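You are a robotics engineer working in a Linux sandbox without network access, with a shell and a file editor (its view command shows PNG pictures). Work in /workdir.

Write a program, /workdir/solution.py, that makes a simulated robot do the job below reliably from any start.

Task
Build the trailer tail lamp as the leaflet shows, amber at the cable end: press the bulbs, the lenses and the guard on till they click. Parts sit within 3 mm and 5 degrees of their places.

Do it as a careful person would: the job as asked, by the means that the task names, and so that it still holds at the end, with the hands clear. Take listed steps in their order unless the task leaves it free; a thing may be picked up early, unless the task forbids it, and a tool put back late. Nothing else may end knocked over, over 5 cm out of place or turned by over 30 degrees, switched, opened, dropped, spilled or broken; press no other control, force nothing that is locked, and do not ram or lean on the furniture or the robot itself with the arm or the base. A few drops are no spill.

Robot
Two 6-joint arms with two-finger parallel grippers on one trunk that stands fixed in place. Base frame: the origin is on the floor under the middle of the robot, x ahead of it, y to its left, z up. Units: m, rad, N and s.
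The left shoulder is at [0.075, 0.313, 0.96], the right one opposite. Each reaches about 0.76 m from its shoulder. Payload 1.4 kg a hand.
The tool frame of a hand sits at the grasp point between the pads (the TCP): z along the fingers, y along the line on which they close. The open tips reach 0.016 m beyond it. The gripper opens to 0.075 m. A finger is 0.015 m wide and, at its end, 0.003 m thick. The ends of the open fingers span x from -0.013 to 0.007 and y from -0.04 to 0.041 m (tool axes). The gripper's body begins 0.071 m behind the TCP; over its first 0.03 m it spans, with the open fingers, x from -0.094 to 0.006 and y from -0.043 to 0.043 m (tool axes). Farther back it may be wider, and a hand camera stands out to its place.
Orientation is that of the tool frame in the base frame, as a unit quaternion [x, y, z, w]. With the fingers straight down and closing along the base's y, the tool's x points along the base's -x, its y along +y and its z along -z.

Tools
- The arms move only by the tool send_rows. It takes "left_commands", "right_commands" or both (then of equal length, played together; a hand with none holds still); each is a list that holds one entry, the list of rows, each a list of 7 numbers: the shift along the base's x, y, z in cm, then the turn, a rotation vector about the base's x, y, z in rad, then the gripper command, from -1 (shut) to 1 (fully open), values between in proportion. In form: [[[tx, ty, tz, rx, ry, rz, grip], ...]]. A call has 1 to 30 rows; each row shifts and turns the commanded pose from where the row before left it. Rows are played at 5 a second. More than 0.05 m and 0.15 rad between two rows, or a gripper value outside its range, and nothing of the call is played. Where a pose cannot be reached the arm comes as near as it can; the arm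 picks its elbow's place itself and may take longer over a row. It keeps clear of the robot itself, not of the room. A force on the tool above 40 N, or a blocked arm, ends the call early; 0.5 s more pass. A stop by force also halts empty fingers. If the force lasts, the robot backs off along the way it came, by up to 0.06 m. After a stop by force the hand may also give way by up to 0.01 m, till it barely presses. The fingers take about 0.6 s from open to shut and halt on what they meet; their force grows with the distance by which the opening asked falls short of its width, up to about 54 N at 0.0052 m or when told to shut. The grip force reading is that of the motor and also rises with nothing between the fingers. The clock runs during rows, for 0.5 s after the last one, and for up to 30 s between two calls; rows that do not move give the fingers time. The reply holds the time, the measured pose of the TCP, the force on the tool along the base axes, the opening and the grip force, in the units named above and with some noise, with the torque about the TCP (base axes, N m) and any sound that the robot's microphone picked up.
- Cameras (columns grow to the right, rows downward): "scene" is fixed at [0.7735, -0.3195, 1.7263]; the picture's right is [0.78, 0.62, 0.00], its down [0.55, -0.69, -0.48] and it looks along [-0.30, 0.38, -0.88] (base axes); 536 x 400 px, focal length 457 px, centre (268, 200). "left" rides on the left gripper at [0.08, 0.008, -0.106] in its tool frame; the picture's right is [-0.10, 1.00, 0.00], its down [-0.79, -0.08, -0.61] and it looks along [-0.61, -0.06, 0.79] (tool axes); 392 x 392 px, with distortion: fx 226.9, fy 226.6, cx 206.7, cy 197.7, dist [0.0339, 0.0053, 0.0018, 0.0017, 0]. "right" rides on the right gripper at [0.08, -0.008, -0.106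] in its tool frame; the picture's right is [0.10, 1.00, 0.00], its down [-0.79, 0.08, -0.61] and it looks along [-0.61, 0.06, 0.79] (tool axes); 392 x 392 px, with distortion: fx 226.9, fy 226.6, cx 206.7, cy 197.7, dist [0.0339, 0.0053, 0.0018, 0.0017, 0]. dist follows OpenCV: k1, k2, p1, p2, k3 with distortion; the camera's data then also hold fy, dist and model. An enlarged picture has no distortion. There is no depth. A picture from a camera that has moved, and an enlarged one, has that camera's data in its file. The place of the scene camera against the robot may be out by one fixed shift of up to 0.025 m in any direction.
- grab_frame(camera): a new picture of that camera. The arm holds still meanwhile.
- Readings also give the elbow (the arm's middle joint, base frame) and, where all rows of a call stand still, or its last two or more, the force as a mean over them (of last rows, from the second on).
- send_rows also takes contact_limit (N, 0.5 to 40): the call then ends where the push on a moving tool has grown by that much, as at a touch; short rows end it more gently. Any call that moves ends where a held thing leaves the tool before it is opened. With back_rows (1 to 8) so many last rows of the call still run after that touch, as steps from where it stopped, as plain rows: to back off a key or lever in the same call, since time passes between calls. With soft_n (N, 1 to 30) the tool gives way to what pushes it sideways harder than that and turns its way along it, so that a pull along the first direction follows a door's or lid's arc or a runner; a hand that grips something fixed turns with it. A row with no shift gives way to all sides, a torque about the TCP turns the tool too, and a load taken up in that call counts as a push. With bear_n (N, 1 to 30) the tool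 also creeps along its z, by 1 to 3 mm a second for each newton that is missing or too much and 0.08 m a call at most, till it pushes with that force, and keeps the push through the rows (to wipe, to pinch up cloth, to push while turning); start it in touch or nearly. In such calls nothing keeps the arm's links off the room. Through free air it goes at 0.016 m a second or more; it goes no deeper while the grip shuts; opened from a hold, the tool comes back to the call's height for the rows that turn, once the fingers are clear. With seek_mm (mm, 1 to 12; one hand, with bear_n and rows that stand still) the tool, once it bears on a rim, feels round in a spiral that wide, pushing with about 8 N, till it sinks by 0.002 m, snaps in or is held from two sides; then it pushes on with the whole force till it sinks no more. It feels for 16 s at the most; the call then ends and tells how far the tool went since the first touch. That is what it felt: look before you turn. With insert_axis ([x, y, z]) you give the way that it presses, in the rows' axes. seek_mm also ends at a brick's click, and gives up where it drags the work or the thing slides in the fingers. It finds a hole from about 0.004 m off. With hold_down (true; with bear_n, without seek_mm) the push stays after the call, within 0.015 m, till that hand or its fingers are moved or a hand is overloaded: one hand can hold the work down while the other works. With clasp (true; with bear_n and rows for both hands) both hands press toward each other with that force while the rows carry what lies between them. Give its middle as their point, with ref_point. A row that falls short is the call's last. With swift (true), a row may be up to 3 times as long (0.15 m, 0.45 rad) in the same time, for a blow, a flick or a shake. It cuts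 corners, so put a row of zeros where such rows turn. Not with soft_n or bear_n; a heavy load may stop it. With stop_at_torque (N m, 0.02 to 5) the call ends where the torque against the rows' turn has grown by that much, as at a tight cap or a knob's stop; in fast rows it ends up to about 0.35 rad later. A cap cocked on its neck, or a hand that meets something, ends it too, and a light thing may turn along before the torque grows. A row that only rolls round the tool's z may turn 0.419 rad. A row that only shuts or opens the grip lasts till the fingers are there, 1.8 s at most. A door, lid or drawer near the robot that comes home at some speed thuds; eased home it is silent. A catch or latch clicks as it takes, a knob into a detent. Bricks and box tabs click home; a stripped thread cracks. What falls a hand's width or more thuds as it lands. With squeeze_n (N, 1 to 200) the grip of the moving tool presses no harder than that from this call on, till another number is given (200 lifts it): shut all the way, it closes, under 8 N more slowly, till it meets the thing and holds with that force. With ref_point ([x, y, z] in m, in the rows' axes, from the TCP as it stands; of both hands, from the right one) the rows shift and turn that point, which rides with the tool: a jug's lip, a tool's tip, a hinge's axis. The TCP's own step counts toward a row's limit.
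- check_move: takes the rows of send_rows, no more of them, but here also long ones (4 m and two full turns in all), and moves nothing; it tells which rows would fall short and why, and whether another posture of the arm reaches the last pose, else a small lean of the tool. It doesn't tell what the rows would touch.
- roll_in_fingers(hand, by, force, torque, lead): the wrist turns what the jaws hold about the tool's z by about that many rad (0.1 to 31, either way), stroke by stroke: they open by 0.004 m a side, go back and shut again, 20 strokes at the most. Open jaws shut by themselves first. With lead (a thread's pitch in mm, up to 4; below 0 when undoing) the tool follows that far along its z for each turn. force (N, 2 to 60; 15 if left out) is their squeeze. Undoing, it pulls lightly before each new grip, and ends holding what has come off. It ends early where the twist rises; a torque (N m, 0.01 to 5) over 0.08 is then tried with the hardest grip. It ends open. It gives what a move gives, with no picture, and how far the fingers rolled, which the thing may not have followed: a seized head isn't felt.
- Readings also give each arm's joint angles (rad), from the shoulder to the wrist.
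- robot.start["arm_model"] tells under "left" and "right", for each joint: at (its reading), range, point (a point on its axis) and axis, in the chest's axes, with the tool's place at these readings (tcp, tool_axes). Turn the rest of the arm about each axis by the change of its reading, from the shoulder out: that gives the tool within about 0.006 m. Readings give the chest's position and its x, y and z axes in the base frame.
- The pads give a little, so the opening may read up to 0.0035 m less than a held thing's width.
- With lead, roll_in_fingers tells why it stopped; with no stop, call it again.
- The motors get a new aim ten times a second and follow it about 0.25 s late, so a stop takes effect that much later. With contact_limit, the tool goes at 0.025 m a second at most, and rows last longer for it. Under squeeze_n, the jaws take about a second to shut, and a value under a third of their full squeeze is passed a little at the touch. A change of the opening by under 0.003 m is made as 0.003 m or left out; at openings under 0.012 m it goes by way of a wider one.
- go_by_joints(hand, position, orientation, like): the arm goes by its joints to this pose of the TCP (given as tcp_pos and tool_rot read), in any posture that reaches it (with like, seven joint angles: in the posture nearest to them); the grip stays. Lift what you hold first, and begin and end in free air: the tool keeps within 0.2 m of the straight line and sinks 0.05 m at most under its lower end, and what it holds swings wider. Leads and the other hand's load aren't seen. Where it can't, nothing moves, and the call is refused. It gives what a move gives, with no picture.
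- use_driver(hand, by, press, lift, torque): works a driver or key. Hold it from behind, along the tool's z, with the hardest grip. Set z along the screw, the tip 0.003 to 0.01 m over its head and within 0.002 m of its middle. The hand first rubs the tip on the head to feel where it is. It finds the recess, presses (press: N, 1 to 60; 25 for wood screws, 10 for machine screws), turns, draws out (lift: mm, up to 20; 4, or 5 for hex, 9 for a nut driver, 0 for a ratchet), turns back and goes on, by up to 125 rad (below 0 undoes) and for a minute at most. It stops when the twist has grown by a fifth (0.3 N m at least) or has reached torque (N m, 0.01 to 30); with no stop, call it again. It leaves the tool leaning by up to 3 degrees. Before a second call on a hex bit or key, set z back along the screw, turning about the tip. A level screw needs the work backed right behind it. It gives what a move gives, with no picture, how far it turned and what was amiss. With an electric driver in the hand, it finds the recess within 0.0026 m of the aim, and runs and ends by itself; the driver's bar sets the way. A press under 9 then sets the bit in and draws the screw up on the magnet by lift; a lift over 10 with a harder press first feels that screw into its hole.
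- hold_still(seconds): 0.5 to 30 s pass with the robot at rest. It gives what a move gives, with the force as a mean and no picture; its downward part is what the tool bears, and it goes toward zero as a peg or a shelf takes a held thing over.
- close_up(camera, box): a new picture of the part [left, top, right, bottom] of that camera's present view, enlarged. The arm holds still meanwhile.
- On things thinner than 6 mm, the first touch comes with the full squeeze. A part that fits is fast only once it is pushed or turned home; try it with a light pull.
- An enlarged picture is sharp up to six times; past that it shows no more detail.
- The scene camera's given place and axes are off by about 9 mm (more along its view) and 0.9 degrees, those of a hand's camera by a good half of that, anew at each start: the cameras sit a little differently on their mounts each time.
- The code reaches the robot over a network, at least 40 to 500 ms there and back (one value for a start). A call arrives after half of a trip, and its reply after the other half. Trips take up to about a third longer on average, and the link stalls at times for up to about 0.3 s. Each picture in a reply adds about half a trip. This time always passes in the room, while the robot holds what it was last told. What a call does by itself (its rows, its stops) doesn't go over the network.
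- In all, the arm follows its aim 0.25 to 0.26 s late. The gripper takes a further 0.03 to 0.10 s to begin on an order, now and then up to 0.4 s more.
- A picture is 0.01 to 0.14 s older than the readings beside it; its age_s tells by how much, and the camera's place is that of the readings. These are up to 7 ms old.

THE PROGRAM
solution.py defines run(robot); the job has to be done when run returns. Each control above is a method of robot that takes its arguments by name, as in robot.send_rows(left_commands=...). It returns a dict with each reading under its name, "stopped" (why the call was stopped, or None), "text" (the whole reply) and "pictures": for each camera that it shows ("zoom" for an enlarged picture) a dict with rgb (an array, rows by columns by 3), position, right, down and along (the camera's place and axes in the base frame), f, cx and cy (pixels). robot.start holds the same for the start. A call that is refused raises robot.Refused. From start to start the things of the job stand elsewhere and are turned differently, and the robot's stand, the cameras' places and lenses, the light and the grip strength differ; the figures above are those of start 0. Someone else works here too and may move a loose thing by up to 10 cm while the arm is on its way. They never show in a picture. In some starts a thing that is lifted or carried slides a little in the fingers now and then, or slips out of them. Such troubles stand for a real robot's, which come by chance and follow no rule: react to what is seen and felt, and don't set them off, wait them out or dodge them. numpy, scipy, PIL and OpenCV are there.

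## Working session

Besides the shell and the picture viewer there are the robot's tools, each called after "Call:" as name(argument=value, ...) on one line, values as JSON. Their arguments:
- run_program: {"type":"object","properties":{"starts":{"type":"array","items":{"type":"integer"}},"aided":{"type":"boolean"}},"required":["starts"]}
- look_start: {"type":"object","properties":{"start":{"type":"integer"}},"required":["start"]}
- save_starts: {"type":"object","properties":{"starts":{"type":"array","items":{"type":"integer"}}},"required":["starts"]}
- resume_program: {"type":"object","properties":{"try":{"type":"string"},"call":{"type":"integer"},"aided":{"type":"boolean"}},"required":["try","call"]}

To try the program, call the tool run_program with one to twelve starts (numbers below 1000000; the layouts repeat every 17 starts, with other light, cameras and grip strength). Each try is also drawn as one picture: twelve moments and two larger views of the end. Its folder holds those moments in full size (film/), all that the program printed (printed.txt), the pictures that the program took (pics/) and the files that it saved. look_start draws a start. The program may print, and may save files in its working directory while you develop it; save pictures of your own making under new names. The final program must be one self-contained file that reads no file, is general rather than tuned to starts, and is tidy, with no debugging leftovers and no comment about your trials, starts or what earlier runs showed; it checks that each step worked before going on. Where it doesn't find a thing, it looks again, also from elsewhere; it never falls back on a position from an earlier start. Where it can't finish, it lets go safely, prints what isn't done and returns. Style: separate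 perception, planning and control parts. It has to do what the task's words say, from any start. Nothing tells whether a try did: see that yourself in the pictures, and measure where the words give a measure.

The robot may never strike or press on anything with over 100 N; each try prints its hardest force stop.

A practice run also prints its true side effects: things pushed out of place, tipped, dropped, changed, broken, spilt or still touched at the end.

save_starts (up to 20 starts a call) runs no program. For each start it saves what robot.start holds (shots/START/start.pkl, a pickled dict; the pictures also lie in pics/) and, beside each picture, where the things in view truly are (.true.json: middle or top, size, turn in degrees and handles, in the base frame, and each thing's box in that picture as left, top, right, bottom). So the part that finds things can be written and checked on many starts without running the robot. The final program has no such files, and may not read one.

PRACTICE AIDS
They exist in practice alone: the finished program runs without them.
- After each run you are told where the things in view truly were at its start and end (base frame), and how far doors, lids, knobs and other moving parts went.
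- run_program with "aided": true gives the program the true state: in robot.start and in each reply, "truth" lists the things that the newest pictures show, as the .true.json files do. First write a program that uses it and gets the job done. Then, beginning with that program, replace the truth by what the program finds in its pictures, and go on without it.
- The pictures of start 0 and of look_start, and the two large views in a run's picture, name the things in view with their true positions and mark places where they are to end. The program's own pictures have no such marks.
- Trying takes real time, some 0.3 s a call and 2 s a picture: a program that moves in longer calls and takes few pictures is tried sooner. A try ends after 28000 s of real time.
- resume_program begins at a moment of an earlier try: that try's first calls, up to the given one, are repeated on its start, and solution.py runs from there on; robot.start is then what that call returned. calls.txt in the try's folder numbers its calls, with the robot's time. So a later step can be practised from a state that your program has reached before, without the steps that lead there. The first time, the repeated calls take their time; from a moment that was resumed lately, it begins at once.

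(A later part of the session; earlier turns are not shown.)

```bash
cd /workdir && ls && wc -l src/*.py && ls runs 2>/dev/null | head -50
```

```text
__pycache__
build.sh
dev
mont.py
pics
runs
shots
solution.py
src
src_old
start0
v
    17 src/p0_head.py
   143 src/p1_geometry.py
   121 src/p2_kinematics.py
   308 src/p3a_camera.py
   166 src/p3b_shapes.py
   113 src/p3c_parts.py
   264 src/p3d_bench.py
   173 src/p4a_room.py
   344 src/p4b_planner.py
   210 src/p5a_arm.py
   227 src/p5b_scout.py
   302 src/p5c_fitter.py
    39 src/p6_job.py
  2427 total
002_start0
003_start0
004_start0
004_start1
004_start9
005_start9
006_start9
007_start1
008_start1
009_start9
010_start9
011_start8
012_start8
013_start8
014_start8
015_start17
015_start18
015_start19
015_start20
015_start21
015_start22
015_start23
015_start24
015_start25
016_start26
016_start27
016_start28
016_start29
016_start30
016_start31
016_start32
016_start33
017_start17
017_start20
017_start25
017_start26
018_start17
018_start20
018_start25
018_start26
019_start20
019_start26
020_start43
020_start60
021_start17
021_start20
021_start25
021_start26
022_start26
023_start26
```

```bash
cd /workdir && cat src/p5c_fitter.py src/p6_job.py
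```

```text
# ======================================================================================================
# Control, 3: handling the parts
# ======================================================================================================

class Fitter:
    """Brings one part after the other to its seat. Each step ends early if what it sees calls for a new plan."""
    MOST_STEPS, MOST_REPEATS = 50, 10
    NUDGES = (0, 0, 0.0012, -0.0012, 0.0022, -0.0022)   # of the aim, towards the camera's side, after each refusal
    APPROACH = 0.028        # the height above a grip at which the hand is lined up

    def __init__(self, scout):
        self.scout, self.bench, self.planner = scout, scout.bench, scout.planner
        self.move = None        # the last one begun
        self.placed = None      # the part that is on its seat but not yet known to be home
        self.clicks = 0         # how many had been heard when it went in
        self.refusals = 0       # how often the present part would not go in
        self.replans = 0        # how often a plan was given up since the fingers last shut or opened

    @property
    def carrier(self):
        return next((arm for arm in self.scout.arms.values() if arm.load), None)

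    def fit(self, shape, colour, x):
        """Fits a part at x along the housing; tells whether it is home."""
        method, setbacks, doubts, self.refusals = METHODS[shape], Counter(), 0, 0
        seat, release = pose(at=(x, 0, method.seat)), pose(at=(x, 0, method.release))
        for _ in range(self.MOST_STEPS):
            try:
                arm = self.carrier
                if arm and (arm.load.part.shape, arm.load.part.colour) != (shape, colour):
                    self.set_aside(arm)
                elif arm:
                    self.deliver(arm, seat, release)
                elif self.placed is None:
                    self.fetch(shape, colour, release)
                    doubts = 0
                elif doubts >= 2:
                    self.take_back(shifted(self.placed.pose, 0.003 * UP))
                else:
                    home = self.press(seat) if method.presses else self.inspect(seat)
                    if home:
                        self.placed = None
                        return True
                    doubts += home is not None
            except Setback as setback:
                self.recover(setback)
                setbacks[str(setback)] += 1
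                if max(setbacks.values()) >= self.MOST_REPEATS:
                    break
        return False

    def recover(self, setback):
        print("Setback:", setback)
        arm = self.carrier
        if arm and arm.width < arm.load.hold.width - 0.004 and (arm.load.part.shape is not BULB or arm.width < 0.019):
            arm.load.part.pose = arm.tcp @ inverse(arm.load.tcp)
            self.bench.lose(arm.load.part)
            arm.load = None
            arm.open(FULL_OPENING / 2)
        elif self.move:
            self.planner.failures.append((self.move.side, self.move.tcp))
            for part in self.bench.parts_near(self.move.tcp[:3, 3], 0.17) if isinstance(setback, Blocked) else []:
                self.bench.lose(part)
        self.move = None

    def strayed(self, planned, found, distance, angle):
        """Whether a pose is too far from its plan. The more plans were given up, the more is put up with."""
        too_far = np.greater(gap(planned, found), np.multiply((distance, angle), max(1, self.replans / 2))).any()
        self.replans += too_far
        return too_far

    def hover(self, move):
        """Takes the move's arm to its place above the work; None if it had to be calibrated instead."""
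        arm = self.scout.arms[move.side]
        if not arm.model.ready:
            return self.scout.calibrate(arm)
        self.move = move
        self.scout.travel(arm, arm.model.joints(lifted(arm.model, move.tcp, RISE)))
        if self.scout.guard_has_moved(arm):
            self.move = None
            raise Setback("the guard has been moved")
        return arm

    def fetch(self, shape, colour, release):
        """Takes a part of this kind; or, if none can be had as it stands, does something about that."""
        bench, planner = self.bench, self.planner
        missing = [each for each, _ in bench.missing() if each in METHODS]
        if shape in missing:
            self.scout.hunt([shape, BLOCK] if shape is BULB else [shape])
        if bench.searches < 8:
            self.scout.hunt(missing + [BLOCK] * (BULB in missing), most_looks=6)
        goal, stock = bench.housing.pose @ release, bench.stock(shape, colour)
        on_seat = bench.parts_near(goal[:3, 3], 0.03)
        parts = [part for part in on_seat if part in stock] or stock
        choice = planner.remove([part for part in on_seat if part not in stock]) or planner.fetch(parts, goal)
        dragging = shape is LENS and (choice is None or choice[1].cost > Planner.RELAY + 2) and planner.drag(parts)
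        if dragging:
            return self.drag(*dragging)
        choice = choice or planner.clear_away(parts)
        if choice is None:
            for part in parts:
                bench.lose(part, refuted=True)
            raise Setback(f"no {shape.name} for this place can be taken")
        part, move = choice
        arm = self.hover(move)
        if arm:
            arm.open(move.hold.opening)
            tcp = self.line_up(arm, part, move, 0.001)
            if tcp is not None:
                self.grasp(arm, part, move.hold, tcp)

    def line_up(self, arm, part, move, tolerance):
        """Brings the hand above a part, by eye. Gives its working pose; None if the plan no longer fits."""
        planned, aim = part.pose, None
        for _ in range(4):
            if self.scout.is_hidden(arm, part):
                break
            seen = self.scout.look_at(arm, part)
            if seen is None or seen.colour != part.colour:
                self.bench.lose(part, refuted=seen is None)
                raise Setback(f"the {part.shape.name} is not where it was")
            part.pose, part.quality = at_rest(part.shape, seen.pose), max(part.quality, seen.quality)
            if self.strayed(planned, part.pose, 0.006, 0.12):
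                return None
            tcp = seen.pose @ inverse(planned) @ move.tcp
            if aim is not None and gap(tcp, aim)[0] < 1.5 * tolerance:
                return tcp
            aim = tcp
            arm.settle(aim, self.APPROACH, FINGERTIPS, tolerance)
        if aim is None:
            raise Setback(f"the {part.shape.name} is hidden from this side")
        return aim

    def drag(self, lens, move, shift):
        """Draws a lens nearer, a little at a time, for as long as it is seen to follow the fingers."""
        arm = self.hover(move)
        if arm is None:
            return
        arm.shut(40)
        tcp = self.line_up(arm, lens, move, 0.0025)
        if tcp is None:
            return
        arm.glide(tcp, self.APPROACH, -0.003, step=0.003)
        for _ in range(3):
            arm.drag(tcp, shift / 3)
            tcp, before = shifted(tcp, shift / 3), lens.pose
            lens.pose = shifted(before, shift / 6)
            seen = self.scout.look_at(arm, lens, 0.02)
            lens.pose = at_rest(LENS, seen.pose) if seen else lens.pose
            follows = seen is not None and gap(lens.pose, before)[0] > 0.007
            if not follows:
                break
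        arm.glide(tcp, 0, RISE)
        self.replans = 0
        if not follows:
            raise Setback("the lens does not follow the fingers")

    def grasp(self, arm, part, held, tcp):
        method, self.replans = METHODS[part.shape], 0
        sideways, above = arm.lower(tcp, self.APPROACH, 0, FINGERTIPS)
        if sideways < (0.005 if part.shape is LENS else 0.003) and above < 0.003:
            arm.send([shifted(arm.command, 0.004 * UP)])
            arm.shut(6 if part.shape is BULB and held not in method.holds else method.squeeze)
            if (0.02 if part.shape is BULB else held.width - 0.004) < arm.width < held.width + 0.003:
                self.bench.loose.remove(part)
                part.quality = max(part.quality, SURE)
                arm.load = Load(part, held, held.tcp @ inverse(tcp) @ arm.tcp, held in method.holds)
            else:
                arm.open(held.opening)
        arm.glide(tcp, 0.004, RISE)
        if arm.load is None:
            raise (Blocked if above > 0.008 else Setback)(f"the fingers missed the {part.shape.name}")
        self.scout.look_in_hand(arm)

    def deliver(self, arm, seat, release):
        load, goal = arm.load, self.bench.housing.pose @ release
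        if arm.width < 0.003:
            raise Setback(f"the {load.part.shape.name} is no longer in the hand")
        put = self.planner.put(arm.side, load.part, load.hold, goal)
        if not load.firm or put.cost > Planner.RELAY + 2:
            relay = self.planner.lay_down(arm.side, load.part, load.hold, goal)
            if relay:
                return self.lay_down(relay)
        if put.cost < np.inf and load.refusals < 4:
            return self.insert(put, seat)
        self.set_aside(arm)

    def set_aside(self, arm):
        move = self.planner.set_aside(arm.side, arm.load.part, arm.load.hold)
        if move is None:
            raise Setback(f"there is no place to put the {arm.load.part.shape.name}")
        self.lay_down(move)

    def let_go(self, arm, tcp, may_lift=False):
        """Opens the hand and takes it up from a working pose. Fingers that are too low could open against a rim."""
        arm.relax()
        height = 0.0
        while may_lift and height < 0.02 and arm.miss(tcp, FINGERTIPS)[1] < -0.001:
            arm.glide(tcp, height, height + 0.003)
            height += 0.003
        arm.open(arm.load.hold.opening if arm.miss(tcp, FINGERTIPS)[1] > -0.0025 else arm.width + 0.005)
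        arm.load, self.replans = None, 0
        arm.glide(tcp, max(height, 0.004), RISE)

    def lay_down(self, move):
        arm = self.hover(move)
        self.scout.look_in_hand(arm)
        part, tcp = arm.load.part, move.part @ arm.load.tcp
        if self.strayed(move.tcp, tcp, 0.006, 0.2):
            return
        arm.settle(tcp, 0.015, FINGERTIPS, 0.002)
        if arm.lower(tcp, 0.015, -0.001, FINGERTIPS)[1] > 0.01:
            arm.glide(tcp, 0.004, RISE)
            raise Blocked(f"the place for the {part.shape.name} is taken")
        part.pose = at_rest(part.shape, move.part)
        self.bench.loose.append(part)
        self.let_go(arm, tcp)

    def insert(self, move, seat):
        place = inverse(self.bench.housing.pose) @ move.part
        arm = self.hover(move)
        housing = self.scout.look_at_housing(arm)
        if housing is None:
            return
        load, shape, aim = arm.load, arm.load.part.shape, None
        method, nudge = METHODS[shape], self.NUDGES[self.refusals % len(self.NUDGES)]
        goal = shifted(housing @ place, nudge * unit(move.tcp[:3, 0] * (1, 1, 0)))
        entry = method.entry - method.release
        for _ in range(3):
            self.scout.look_in_hand(arm)
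            tcp, feet = goal @ load.tcp, apply(inverse(load.tcp), shape.feet)
            if self.strayed(move.tcp, tcp, 0.01, 0.2):
                return
            if aim is not None and np.abs(apply(aim, feet) - apply(tcp, feet))[:, :2].max() < 0.0012:
                break
            aim = tcp
            arm.settle(tcp, entry, feet, 0.0012 if shape is GUARD else 0.0007)
        self.clicks = self.heard()
        entered = np.less(arm.lower(aim, entry, 0, apply(inverse(aim) @ goal, shape.feet), 0.003), (0.005, 0.0025)).all()
        if entered:
            self.scout.look_in_hand(arm)
            entered = arm.miss(goal @ load.tcp, apply(inverse(load.tcp), shape.feet))[0] < 0.005
        if not entered and self.heard() == self.clicks:
            self.refusals, load.refusals, load.measured = self.refusals + 1, load.refusals + 1, False
            arm.glide(aim, 0, RISE)
            raise Setback(f"the {shape.name} did not go into its seat")
        self.placed, load.part.pose = load.part, self.bench.housing.pose @ seat
        self.bench.fitted.append((load.part, seat))
        self.let_go(arm, aim, may_lift=self.heard() == self.clicks)

    def heard(self):
        return sum(arm.clicks for arm in self.scout.arms.values())

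    def inspect(self, seat):
        """Whether the placed part is seen to sit on its seat; None if the housing had to be found anew."""
        arm = self.scout.arms[self.move.side] if self.move else next(a for a in self.scout.arms.values() if a.model.ready)
        housing = self.scout.look_at_housing(arm)
        if housing is None:
            return None
        seen = self.scout.look_at(arm, self.placed, 0.008)
        return seen is not None and gap(seen.pose, housing @ seat)[0] < 0.005

    def press(self, seat):
        """Presses on the placed part with shut fingers. Whether it clicked; None if nothing was pressed."""
        if self.heard() > self.clicks:
            return True
        move = self.planner.press(self.placed)
        if move is None:
            raise Setback(f"no hand can press the {self.placed.shape.name}")
        place = inverse(self.bench.housing.pose) @ move.tcp
        arm = self.hover(move)
        housing = arm and self.scout.look_at_housing(arm)
        if housing is None:
            return None
        if self.placed.shape is BULB:
            seen = self.scout.look_in_well(arm, self.placed, housing @ seat)
            if seen[2, 2] < 0.97:
                self.take_back(seen)
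                raise Setback("the bulb leans in its socket")
        tcp = housing @ place
        arm.shut(40)
        arm.settle(tcp, 0.014, FINGERTIPS, 0.0008)
        arm.glide(tcp, 0.014, -0.003, step=0.003)
        arm.push(tcp, apply(inverse(move.hold.tcp), UP * self.placed.shape.solids[-1].high[2]))
        arm.glide(tcp, 0, RISE, step=0.008)
        return self.heard() > self.clicks

    def take_back(self, m):
        """Counts a part that will not go home as loose again, in this pose, to be taken and put anew."""
        self.bench.fitted.pop()
        self.bench.loose.append(self.placed)
        self.placed.pose, self.placed, self.move = m, None, None

    def finish(self):
        """Lays down what is still held and takes both hands clear."""
        for _ in range(4):
            if self.carrier:
                self.set_aside(self.carrier)
        for arm in self.scout.arms.values():
            self.scout.park(arm)


# ======================================================================================================
# The job
# ======================================================================================================

# The leaflet's steps, each with its parts' colours and places from the cable end on.
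STEPS = [(REFLECTOR, [("", x) for x in Housing.WELLS]),
         (BULB, list(zip(("amber", "clear", "clear", "clear"), Housing.WELLS))),
         (LENS, list(zip(("amber", "red", "red", "clear"), Housing.WELLS))),
         (GUARD, [("", 0.0)])]


def persist(step, tries=3):
    """Takes a step till it meets no setback; tells whether it came to that."""
    for _ in range(tries):
        try:
            step()
            return True
        except Setback as setback:
            print("Setback:", setback)
    return False


def run(robot):
    scout = Scout(robot)
    fitter = Fitter(scout)
    to_do = [(shape, colour, x) for shape, parts in STEPS for colour, x in parts]
    if persist(scout.survey):
        for arm in sorted(scout.arms.values(), key=lambda arm: flat_distance(ARM_FOOT[arm.side], scout.bench.housing.middle)):
            persist(lambda: scout.calibrate(arm), tries=2)
        persist(lambda: scout.hunt([shape for shape, _ in STOCK]))
        while to_do and fitter.fit(*to_do[0]):
            to_do.pop(0)
    persist(fitter.finish)
    if to_do:
        print("Not done:", ", ".join(f"{colour} {shape.name}".strip() for shape, colour, _ in to_do))
    else:
        print("The lamp is built.")
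```

```bash
cd /workdir && cat src/p3d_bench.py src/p5b_scout.py
```

```text
# ======================================================================================================
# Perception, 3: finding the things on the bench
# ======================================================================================================

# How many there are of each kind and colour; each kind is sought before those that it may hide.
STOCK = {(LEAFLET, ""): 1, (GUARD, ""): 1, (LENS, "amber"): 1, (LENS, "red"): 2, (LENS, "clear"): 1,
         (REFLECTOR, ""): 4, (BLOCK, ""): 1, (BULB, "amber"): 1, (BULB, "clear"): 3}
SURE = 0.67     # a find of less quality may be a mistake
SEARCH_GRID = np.array([*itertools.product(np.arange(0.18, 0.83, 0.04), np.arange(-0.76, 0.77, 0.04), [BENCH_Z + 0.02])])


@dataclass(eq=False)
class Thing:
    shape: Shape
    pose: np.ndarray
    colour: str = ""
    quality: float = 0.0    # of the best fit so far
    detail: float = 0.0     # pixels per metre in the picture that gave its pose

    @property
    def middle(self):
        return apply(self.pose, self.shape.middle)

    @property
    def solids(self):
        return [solid.placed(self.pose) for solid in self.shape.solids]


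def paint_at(view, points):
    """The median logarithms of red, green and blue at these points."""
    pixels = np.clip(np.round(view.project(points)).astype(int), 0, view.size - 1)
    return np.median(np.log(view.rgb[pixels[:, 1], pixels[:, 0]] + 20.0), axis=0)


def colour_of(view, shape, m):
    if shape not in (LENS, BULB):
        return ""
    points = apply(m, shape.middle + 0.55 * shape.RADIUS * CORNERS)
    if shape is BULB:   # its brass cap may stand before the glass, or shine through it
        points = np.r_[points, apply(m, 0.85 * shape.RADIUS * CORNERS)]
        points = points[~shape.solids[0].placed(m).hides(1.5 * points - 0.5 * view.eye, view.eye)]
    red, green, blue = paint_at(view, points)
    return "clear" if red - blue < 0.9 else "red" if green - blue < 0.35 * (red - blue) else "amber"


def find_housing(view, centre, radius, mounted=(), hints=()):
    """The housing's best fit within radius of centre. Its blue cable tells which way round it lies.

    mounted: the bodies on it, in its own frame. hints: poses near which it is likely to be.
    """
    def tried(m, reach=0.015, swing=0.06):
        fit = best_fit(view, HOUSING, m @ pose(rot_z(np.arange(-swing, swing + 0.01, 0.03))), reach,
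                       [0.03, 0.03, 0.02, 0.05, 0.05, 0.1], [solid.placed(m) for solid in mounted])
        cable = apply(fit.pose, HOUSING.CABLE)
        red, _, blue = paint_at(view, cable)
        fit.quality += 0.2 * (blue - red > 0.3 and view.shows(cable).all())
        return fit

    def rank(fit):
        """The wells are all alike, so a fit that has some of them outside the picture may be off by whole wells."""
        outline = apply(fit.pose, HOUSING.outline(apply(inverse(fit.pose), view.eye))[:, :3])
        return fit.quality + 0.5 * view.shows(outline).mean() + 0.05 * any(gap(fit.pose, hint)[0] < 0.01 for hint in hints)

    guesses = match_plan(view, HOUSING.plans[0], centre, radius, HOUSING.yaws, 5)
    fits = [tried(guess @ rest) for guess in guesses for rest in HOUSING.rests] + [tried(hint, 0.05, 0.3) for hint in hints]
    if fits:
        best = max(fits, key=lambda fit: fit.quality)
        fits += [tried(best.pose @ pose(at=(wells * HOUSING.PITCH, 0, 0))) for wells in range(-3, 4)]
    return max((fit for fit in fits if fit.quality > HOUSING.least_quality), key=rank, default=None)


def count_wells(views, fits):
    """The housing's fits in several views, all shifted by that number of whole wells which suits the views best."""
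    def shifted_fits(wells):
        return [best_fit(view, HOUSING, [fit.pose @ pose(at=(wells * HOUSING.PITCH, 0, 0))], 0.004, [0.02] * 3 + [0.08] * 3)
                for view, fit in zip(views, fits)]

    return max([fits, *map(shifted_fits, (-2, -1, 1, 2))], key=lambda each: sum(fit.quality for fit in each))


def bulb_in_well(view, seat, solids, favour=0.0):
    """The bulb that best explains what is seen at a seat. An upright one is ahead by favour."""
    fits = [best_fit(view, BULB, seat @ way, 0.002, [0.001] * 3 + [0.03] * 3, solids) for way in BULB.in_well]
    fit = max(fits, key=lambda each: each.quality + favour * (each is fits[0]))
    return Thing(BULB, fit.pose, colour_of(view, BULB, fit.pose), fit.quality, view.detail(seat[:3, 3]))


def part_in_hand(view, shape, expected, tcp, firm, solids):
    """The fit of a held part, and whether that is plainly not where it was expected."""
    jaws, play = (tcp, 0.0004) if firm else (None, 0.003)
    if firm:    # its middle is midway between the pads
        expected = shifted(expected, -apply(inverse(tcp) @ expected, shape.middle)[1] * tcp[:3, 1])
    fit = best_fit(view, shape, [expected], 0, [0.0015, min(play, 0.0015), 0.0015] + [0.03] * 3, solids, 0.0007, 0, jaws)
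    enough = 0.65
    if fit.support < 0.8:
        slides = [pose(rot_y(turn), (0, 0, depth)) for depth in (-0.004, 0, 0.005) for turn in np.linspace(-0.3, 0.3, 9)]
        starts = tcp @ np.array(slides) @ inverse(tcp) @ expected
        slid = best_fit(view, shape, starts, 0.008, [0.003, play, 0.003] + [0.06] * 3, solids, 0.0007, 0.1, jaws)
        before, after = (len(outline_in(view, shape, each.pose, solids)[0]) for each in (fit, slid))
        if slid.support * min(1, 1.2 * after / max(before, 1)) > fit.support + 0.12:    # few edges are easily matched
            fit, enough = slid, np.clip(fit.support + 0.2, 0.55, enough)
    return fit, fit.support > enough and outline_shift(view, shape, fit.pose, expected, solids) > 0.0005


def at_rest(shape, m):
    """The nearest pose in which a shape can lie still on the bench, unless it lies on something else."""
    rest = min(itertools.chain(shape.rests, *shape.falls), key=lambda rest: abs(rest[2, 2] - m[2, 2]))
    axis = unit(m[:3, 2] * (1, 1, 0)) * np.hypot(*rest[:2, 2]) + UP * rest[2, 2]
    rested = pose(turn_between(m[:3, 2], axis) @ m[:3, :3], (*m[:2, 3], BENCH_Z + rest[2, 3]))
    return rested if (apply(m, shape.feet) - apply(rested, shape.feet))[:, 2].max() < 0.011 else m


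class Bench:
    """What is known of the things on the bench."""

    def __init__(self):
        self.housing = None
        self.loose = []     # also the leaflet and the block
        self.fitted = []    # parts on the housing, each with its pose in the housing's frame
        self.lost = []      # parts that are no longer where they were last known to be
        self.phantoms = []  # finds that a closer look did not bear out
        self.ground = []    # points at which things have been seen to lie
        self.looks = np.zeros(len(SEARCH_GRID))     # how well each place has been searched
        self.searches = 0   # since the last loss; the more there were, the likelier it is that the part has fallen over

    def stock(self, shape, colour=None):
        return [thing for thing in self.loose if thing.shape is shape and colour in (None, thing.colour)]

    def wanted(self, shape, colour):
        return STOCK.get((shape, colour), 0) - sum((p.shape, p.colour) == (shape, colour) for p, _ in self.fitted)

    def missing(self, least_quality=0.0):
        return [kind for kind in STOCK if sum(thing.quality >= least_quality for thing in self.stock(*kind)) < self.wanted(*kind)]

    def is_lost(self, shape):
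        return any(part.shape is shape for part in self.lost)

    def things(self, but=()):
        return [thing for thing in [self.housing, *self.loose, *(part for part, _ in self.fitted)] if thing not in but]

    def solids(self, but=()):
        return [solid for thing in self.things(but) for solid in thing.solids]

    def screens(self, part):
        """The solids that may hide a part. A bulb is seen inside the reflector that is round it."""
        bowls = [thing for thing, _ in self.fitted if thing.shape is REFLECTOR and part.shape is BULB]
        return self.solids(but=[part, *(bowl for bowl in bowls if flat_distance(bowl.middle, part.middle) < 0.025)])

    def bulk(self, but=()):
        return [solid.placed(thing.pose) for thing in self.things(but) for solid in thing.shape.bulk]

    def parts_near(self, point, distance):
        return [thing for thing in self.loose if thing.shape not in (LEAFLET, BLOCK)
                and flat_distance(apply(thing.pose, thing.shape.points), point).min() < distance]

    def beyond_ground(self, points):
        """How far points are outside the part of the bench on which things have been seen to lie."""
        hull = ConvexHull([self.housing.middle[:2], *self.ground], qhull_options="QJ").equations
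        return (points[..., :2] @ hull[:, :2].T + hull[:, 2]).max(-1)

    def mounted(self):
        return [solid.placed(seat) for part, seat in self.fitted for solid in part.shape.solids]

    def move_housing(self, m):
        self.housing = Thing(HOUSING, on_bench(*m[:2, 3], heading(m[:3, 0])))
        for part, seat in self.fitted:
            part.pose = self.housing.pose @ seat

    def lose(self, part, refuted=False):
        """Notes that a part has to be found anew. The block is sought anew along with a bulb."""
        if refuted:
            self.phantoms.append(part)
        self.loose = [thing for thing in self.loose if thing is not part and (thing.shape, part.shape) != (BLOCK, BULB)]
        self.searches = 0
        if part.quality >= SURE or not refuted:
            self.lost.append(part)
            self.looks[:] = 0

    def search(self, view, centre, radius, robot_solids):
        """Takes in what a view shows, within radius of centre, of the kinds that are missing or in doubt."""
        for shape in dict.fromkeys(shape for shape, _ in self.missing(SURE)):
            if shape is BULB and self.is_lost(BULB):
                self.search_wells(view, robot_solids)
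            if shape is BULB and not self.stock(BLOCK):
                continue
            view.known_edges.clear()    # they take much memory
            solids = robot_solids + self.solids(but=self.stock(shape))
            for plan in shape.plans:
                for guess in match_plan(view, plan, centre, radius, shape.yaws, shape.guesses, robot_solids if shape.perches else solids):
                    finds = [self.try_guess(view, shape, starts, solids, odds)
                             for starts, odds in self.rests_at(view, shape, guess, plan.height)]
                    self.take_in(view, max(finds, key=lambda find: find.quality))
        seen = (np.linalg.norm(SEARCH_GRID - centre, axis=1) < radius) & view.shows(SEARCH_GRID, self.solids())
        for offset in rot_z(circle(4)) @ (0.03, 0, 0):
            seen &= view.shows(SEARCH_GRID + offset, robot_solids, border=10)
        self.looks += seen * np.minimum(1, view.detail(SEARCH_GRID) / 900) ** 2
        self.searches += 1
        self.lost = [part for part in self.lost if any(shape is part.shape for shape, _ in self.missing(SURE))]

    def search_wells(self, view, robot_solids):
        """Takes in the bulbs that have fallen into wells. The brass cap tells one from the rings of an empty well."""
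        housing = self.refit_housing(view, robot_solids)
        for x in HOUSING.WELLS[sum(part.shape is BULB for part, _ in self.fitted):] if housing.support > 0.6 else ():
            seat = housing.pose @ pose(at=(x, 0, HOUSING.BULB_SEAT))
            found = bulb_in_well(view, seat, robot_solids + self.screens(Thing(BULB, seat)))
            red, _, blue = paint_at(view, apply(found.pose, 0.003 * CORNERS + (BULB.NECK - 0.004) * UP))
            found.quality *= self.credit(found) * (0.92 if red - blue > 0.5 else 0.8)
            self.take_in(view, found)

    def refit_housing(self, view, solids):
        """The housing's fit close to where it is known to be, behind these and the known solids."""
        return best_fit(view, HOUSING, [self.housing.pose], 0.012, [0.005] * 3 + [0.02] * 3, solids + self.solids(but=[self.housing]))

    def rests_at(self, view, shape, guess, height):
        """The ways in which a shape may lie where its plan was matched: stacks of poses, each with its odds."""
        def under_sight(rests):
            poses = guess @ np.array(rests)
            middles = apply(poses, shape.middle)
            return shifted(poses, view.at_height(view.project(guess[:3, 3] + UP * height), middles[:, 2:]) - middles)

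        poses = guess @ pose(rot_z(np.linspace(-0.02, 0.02, 9) / shape.size)) if len(shape.yaws) > 1 else under_sight(shape.rests)
        if shape is BULB:
            x, y, _ = apply(inverse(self.stock(BLOCK)[0].pose), poses[0, :3, 3])
            poses = poses[:1] if np.hypot(np.subtract(Block.HOLES, x), y).min() < 0.009 else poses[1:]
        if not self.is_lost(shape):
            return [(poses, 1)]
        below = apply(guess, np.linspace(shape.feet[0], shape.feet[-1], 9))
        may_perch = shape.perches and any(solid.holds(point, 0.04) for solid in self.solids(but=self.stock(shape)) for point in below)
        return [(poses, 1), *((under_sight(way), 0.95) for way in shape.perches if may_perch),
                *((under_sight(way), min(0.92, 0.76 + 0.04 * self.searches)) for way in shape.falls)]

    def try_guess(self, view, shape, starts, solids, odds):
        fit = best_fit(view, shape, starts, 0.01 + 0.08 * shape.size, [0.02, 0.02, shape.height_doubt, 0.02, 0.02, 0.3], solids)
        found = Thing(shape, at_rest(shape, fit.pose), colour_of(view, shape, fit.pose), fit.quality * odds)
        found.detail = view.detail(found.middle)
        found.quality *= self.credit(found)
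        if shape.size < 0.05 and any(solid.holds(found.middle, 0.3 * shape.size) for solid in solids):
            found.quality *= 0.6
        return found

    def credit(self, found):
        """A find counts for less if one like it has been refuted."""
        alike = [other for other in self.phantoms if other.shape is found.shape and other.pose[:3, 2] @ found.pose[:3, 2] > 0.8]
        return 0.8 if any(np.linalg.norm(other.middle - found.middle) < 0.5 * found.shape.size for other in alike) else 1.0

    def take_in(self, view, found):
        """Adds a find that is good enough, unless a better one of the same thing or enough of its kind are known."""
        shape, sight = found.shape, unit(found.middle - view.eye)
        if found.quality < shape.least_quality:
            return
        if found.quality >= SURE:
            self.ground += list(apply(found.pose, shape.feet)[:, :2])
        for known in self.stock(shape):
            if np.linalg.norm(np.cross(known.middle - found.middle, sight)) < 0.7 * shape.size:
                if found.detail * found.quality ** 2 > known.detail * known.quality ** 2:
                    self.loose[self.loose.index(known)] = found
                found.quality = known.quality = max(found.quality, known.quality)
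                return
        self.loose.append(found)
        rivals = self.stock(shape, found.colour)
        if len(rivals) > self.wanted(shape, found.colour):
            self.loose.remove(min(rivals, key=lambda thing: thing.quality))


# ======================================================================================================
# Control, 2: getting about, and looking
# ======================================================================================================

class Scout:
    """Takes one arm at a time about the bench, and keeps track of what stands where."""

    def __init__(self, robot):
        self.robot, self.bench = robot, Bench()
        self.arms = {side: Arm(robot, side) for side in SIDES}
        self.planner = Planner(self.bench, {side: arm.model for side, arm in self.arms.items()})
        self.lookouts = []      # the places from which the bench has been searched
        self.overlooked = None  # the housing's pose, if it has just been found anew
        self.scene_pose = given_pose(robot.start["pictures"]["scene"])
        self.scene_credit = 0   # how many more alarms the scene camera may raise; none till it is located

    def travel(self, arm, goal):
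        """Takes an arm to a posture, with the other one parked."""
        for other in self.arms.values():
            if other is not arm:
                self.park(other)
        self.move(arm, goal)

    def park(self, arm):
        if joint_distance(arm.q, PARKED[arm.side]) > 0.15:
            self.move(arm, PARKED[arm.side])

    def move(self, arm, goal):
        waypoints = [goal]
        if self.bench.housing:
            waypoints = route(self.planner.relief(), arm.model, arm.q, goal, arm.width, arm.load_points)
        if waypoints is None:
            raise Setback(f"there is no free way for the {arm.side} arm")
        arm.follow(waypoints)

    def trunk_solids(self, arm):
        return [solid.placed(arm.model.foot) for solid in TRUNK]

    def robot_solids(self, but=None):
        return self.trunk_solids(but or self.arms["left"]) + [solid for arm in self.arms.values() if arm is not but
                                                              for solid in arm_solids(arm.model, arm.q)]

    def scene_view(self, picture):
        view = View(picture)
        view.locate(self.scene_pose @ inverse(given_pose(self.robot.start["pictures"]["scene"])) @ view.given)
        return view

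    def overview(self):
        """The scene camera's whole view, with both arms out of it."""
        for arm in self.arms.values():
            self.park(arm)
        return self.scene_view(mosaic(self.robot, "scene", 3))

    def survey(self):
        """Finds the housing, and whatever else the scene camera shows."""
        view = self.overview()
        fit = find_housing(view, (0.45, 0), 0.55)
        if fit is None:
            return self.sweep_for_housing()
        self.bench.move_housing(fit.pose)
        correction = self.bench.housing.pose @ inverse(fit.pose)
        self.scene_pose, self.scene_credit = correction @ self.scene_pose, 10
        view.locate(correction @ view.pose)
        self.bench.search(view, self.bench.housing.middle, 0.62, self.robot_solids())

    def guard_has_moved(self, arm):
        """Checks on the guard, which is tall and easily upset, if the hand is near it. In doubt, it is sought anew."""
        bench, posture = self.bench, arm.q + arm.lag
        guard = next((part for part in bench.parts_near(arm.tcp[:3, 3], 0.24) if part.shape is GUARD), None)
        if guard is None or not self.scene_credit:
            return False
        whole, solids = self.scene_view(self.robot.start["pictures"]["scene"]), self.robot_solids() + bench.solids(but=[guard])
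        if whole.shows(apply(guard.pose, GUARD.points), solids).mean() < 0.25:
            return False
        view = self.scene_view(close_up(self.robot, "scene", whole, guard.middle, 0.17))
        starts = spun(guard.pose, guard.middle, np.linspace(-0.04, 0.04, 3))
        if best_fit(view, GUARD, starts, 0.015, [0.01] * 3 + [0.02, 0.02, 0.1], solids).support > 0.57:
            return False
        view = self.overview()
        bench.lose(guard)
        bench.search(view, guard.middle, 0.2, self.robot_solids())
        self.hunt([GUARD], most_looks=4)
        self.scene_credit -= 1
        if not any(np.abs(apply(inverse(guard.pose) @ found.pose, GUARD.feet)[:, 1]).max() < 0.012
                   and gap(found.pose, guard.pose)[0] < 0.015 for found in bench.stock(GUARD)):
            return True
        self.travel(arm, posture)
        return False

    def sweep_for_housing(self):
        """Looks for the housing with each hand in turn, high above the bench."""
        for azimuth, arm in itertools.product((0.0, -0.6, 0.6), self.arms.values()):
            self.travel(arm, np.r_[azimuth, PARKED[arm.side][1:]])
            fit = find_housing(arm.fine_view(), ARM_FOOT[arm.side] + rot_z(azimuth) @ (0.4, 0, 0), 0.35)
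            if fit:
                return self.bench.move_housing(fit.pose)
        raise Setback("the housing was not found")

    def overlook_housing(self, arm):
        """Finds the housing anew, from high above it: the view and the fit."""
        housing, used = self.bench.housing, []
        points = apply(housing.pose, HOUSING.SPINE)
        for _ in range(3):
            choice = self.planner.viewpoint(points, np.array([1, 1, 1, 2, 1, 1, 1]), [arm.side], used)
            if choice:
                self.travel(arm, choice[1])
                view = arm.fine_view()
                fit = find_housing(view, housing.middle, 0.2, self.bench.mounted(), [housing.pose])
                if fit:
                    return view, fit
                used.append(view.eye)
        raise Setback(f"the {arm.side} hand does not see the housing")

    def calibrate(self, arm):
        """Learns where an arm's hand and camera truly are, from pictures of the housing."""
        def learn(view, fit):
            if fit.support > 0.5:
                model.learn(view.q, bench.housing.pose, view.from_world @ fit.pose, fit.covariance)
            return view, fit

        model, bench = arm.model, self.bench
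        other = next(each.model for each in self.arms.values() if each is not arm)
        model.forget(other)
        known, (view, fit) = bench.housing.pose, self.overlook_housing(arm)
        if gap(fit.pose, known)[0] > 0.07:
            bench.move_housing(fit.pose)
        sightings, starts = [learn(view, fit)], bench.housing.pose @ pose(rot_z(np.linspace(-0.08, 0.08, 5)))
        for q in self.planner.sighting_postures(arm.side, arm.q, 10):
            self.travel(arm, q)
            view = arm.view()
            fit = best_fit(view, HOUSING, starts, 0.03, [0.02] * 3 + [0.08] * 3, bench.solids(but=[bench.housing]))
            sightings.append(learn(view, fit))
        views, fits = zip(*sightings)
        counted = count_wells(views, fits)
        if counted is not fits:
            model.forget(other)
            bench.move_housing(counted[0].pose if gap(counted[0].pose, known)[0] > 0.07 else known)
            for view, fit in zip(views, counted):
                learn(view, fit)
        if model.agreeing() < 7:
            bench.move_housing(known)
            raise Setback(f"the {arm.side} hand's pictures of the housing disagree")
        model.ready = True
        if not other.ready:
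            other.forget(model)

    def hunt(self, shapes, most_looks=14):
        """Looks about, mostly with the hands' cameras, till nothing of these shapes is missing.

        Only the first few looks are spent on the leaflet, and on kinds of which some finds are in doubt.
        """
        for count in range(most_looks):
            early = count < 3
            missing = [shape for shape, _ in self.bench.missing(SURE * early) if shape in shapes and (shape is not LEAFLET or early)]
            if not missing:
                break
            if count == 4:
                self.bench.search(self.overview(), self.bench.housing.middle, 0.62, self.robot_solids())
                continue
            chances = self.planner.chances(dict.fromkeys(missing))
            choice = self.planner.viewpoint(SEARCH_GRID, chances, used=self.lookouts[-8:])
            if choice:
                side, q, middle = choice
                arm = self.arms[side]
                if not arm.model.ready:
                    self.calibrate(arm)
                self.travel(arm, q)
                view = arm.fine_view()
                self.bench.search(view, middle, 0.35, self.robot_solids(but=arm))
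                self.lookouts.append(view.eye)
            self.bench.looks += 0.2 * (chances > 0.5 * chances.max())

    def look_at_housing(self, arm):
        """The housing's pose as this hand sees it from where it is; None if it had to go and find it anew.

        If it has just been found anew and is still not made out from here, that find has to do.
        """
        bench = self.bench
        fit = bench.refit_housing(arm.view(), Thing(arm.load.part.shape, arm.tcp @ inverse(arm.load.tcp)).solids if arm.load else [])
        seen = fit.pose if fit.support > 0.45 else self.overlooked
        self.overlooked = self.overlook_housing(arm)[1].pose if seen is None else None
        bench.move_housing(self.overlooked if seen is None else seen)
        return seen

    def is_hidden(self, arm, part):
        """Whether the trunk or another thing stands between a hand's camera and a part."""
        points, eye = part.middle + 0.01 * CORNERS, arm.model.camera(arm.q)[:3, 3]
        solids = [solid for solid in self.trunk_solids(arm) + self.bench.screens(part) if not solid.holds(part.middle, 0.003)]
        return np.any([solid.hides(points, eye) for solid in solids], 0).mean() > 0.5

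    def look_at(self, arm, part, reach=0.018):
        """A part's pose and colour as this hand sees them, near where it is known to be; None if it is not there."""
        def fit_near(m):
            starts = spun(m, apply(m, shape.middle), np.unique(np.linspace(-swing, swing, 7)))
            return best_fit(view, shape, starts, reach, spread, solids, 0.0007, 0.04)

        shape, lying = part.shape, abs(part.pose[2, 2]) < 0.9
        view = arm.close_view(part.middle, 1.2 * shape.size + reach)
        swing = 0.08 if shape is GUARD else 0.6 * lying
        spread = (0.008, 0.008, min(0.0025, 3 * shape.height_doubt), 0.01, 0.01, 0.1)
        solids = self.trunk_solids(arm)[:1] + self.bench.screens(part)
        fit = fit_near(part.pose)
        if fit.quality < 0.8 and shape is not GUARD:    # it may point another way, or be nearer or farther
            nearer = np.outer((-0.012, -0.006, 0.006, 0.012), unit((view.eye - part.middle) * (1, 1, 0)))
            others = spun(part.pose, part.middle, circle(6)[1:]) if lying else shifted(part.pose, nearer)
            other = max(map(fit_near, others), key=lambda each: each.quality)
            fit = other if other.quality > fit.quality + 0.03 else fit
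        if fit.quality < 0.55 and fit.support < 0.6:
            return None
        return Thing(shape, fit.pose, colour_of(view, shape, fit.pose), fit.quality)

    def look_in_well(self, arm, bulb, seat):
        """The pose of a bulb that has been put on a seat, as this hand sees it."""
        return bulb_in_well(arm.close_view(seat[:3, 3], 0.08), seat, self.bench.screens(bulb), 0.1).pose

    def look_in_hand(self, arm):
        """Measures how the load sits between the fingers. Once that is known, only a plain change counts."""
        load, tcp = arm.load, arm.tcp
        shape, expected = load.part.shape, tcp @ inverse(load.tcp)
        view = arm.close_view(apply(expected, shape.middle), 1.2 * shape.size + 0.008)
        fit, changed = part_in_hand(view, shape, expected, tcp, load.firm, self.bench.solids())
        if changed or fit.support > 0.5 and not load.measured:
            load.tcp, load.measured = inverse(fit.pose) @ tcp, True
        if np.greater(gap(load.tcp, load.hold.tcp), (0.005, 0.15)).any():
            load.hold = Hold(load.tcp, load.hold.width, load.hold.opening)
```

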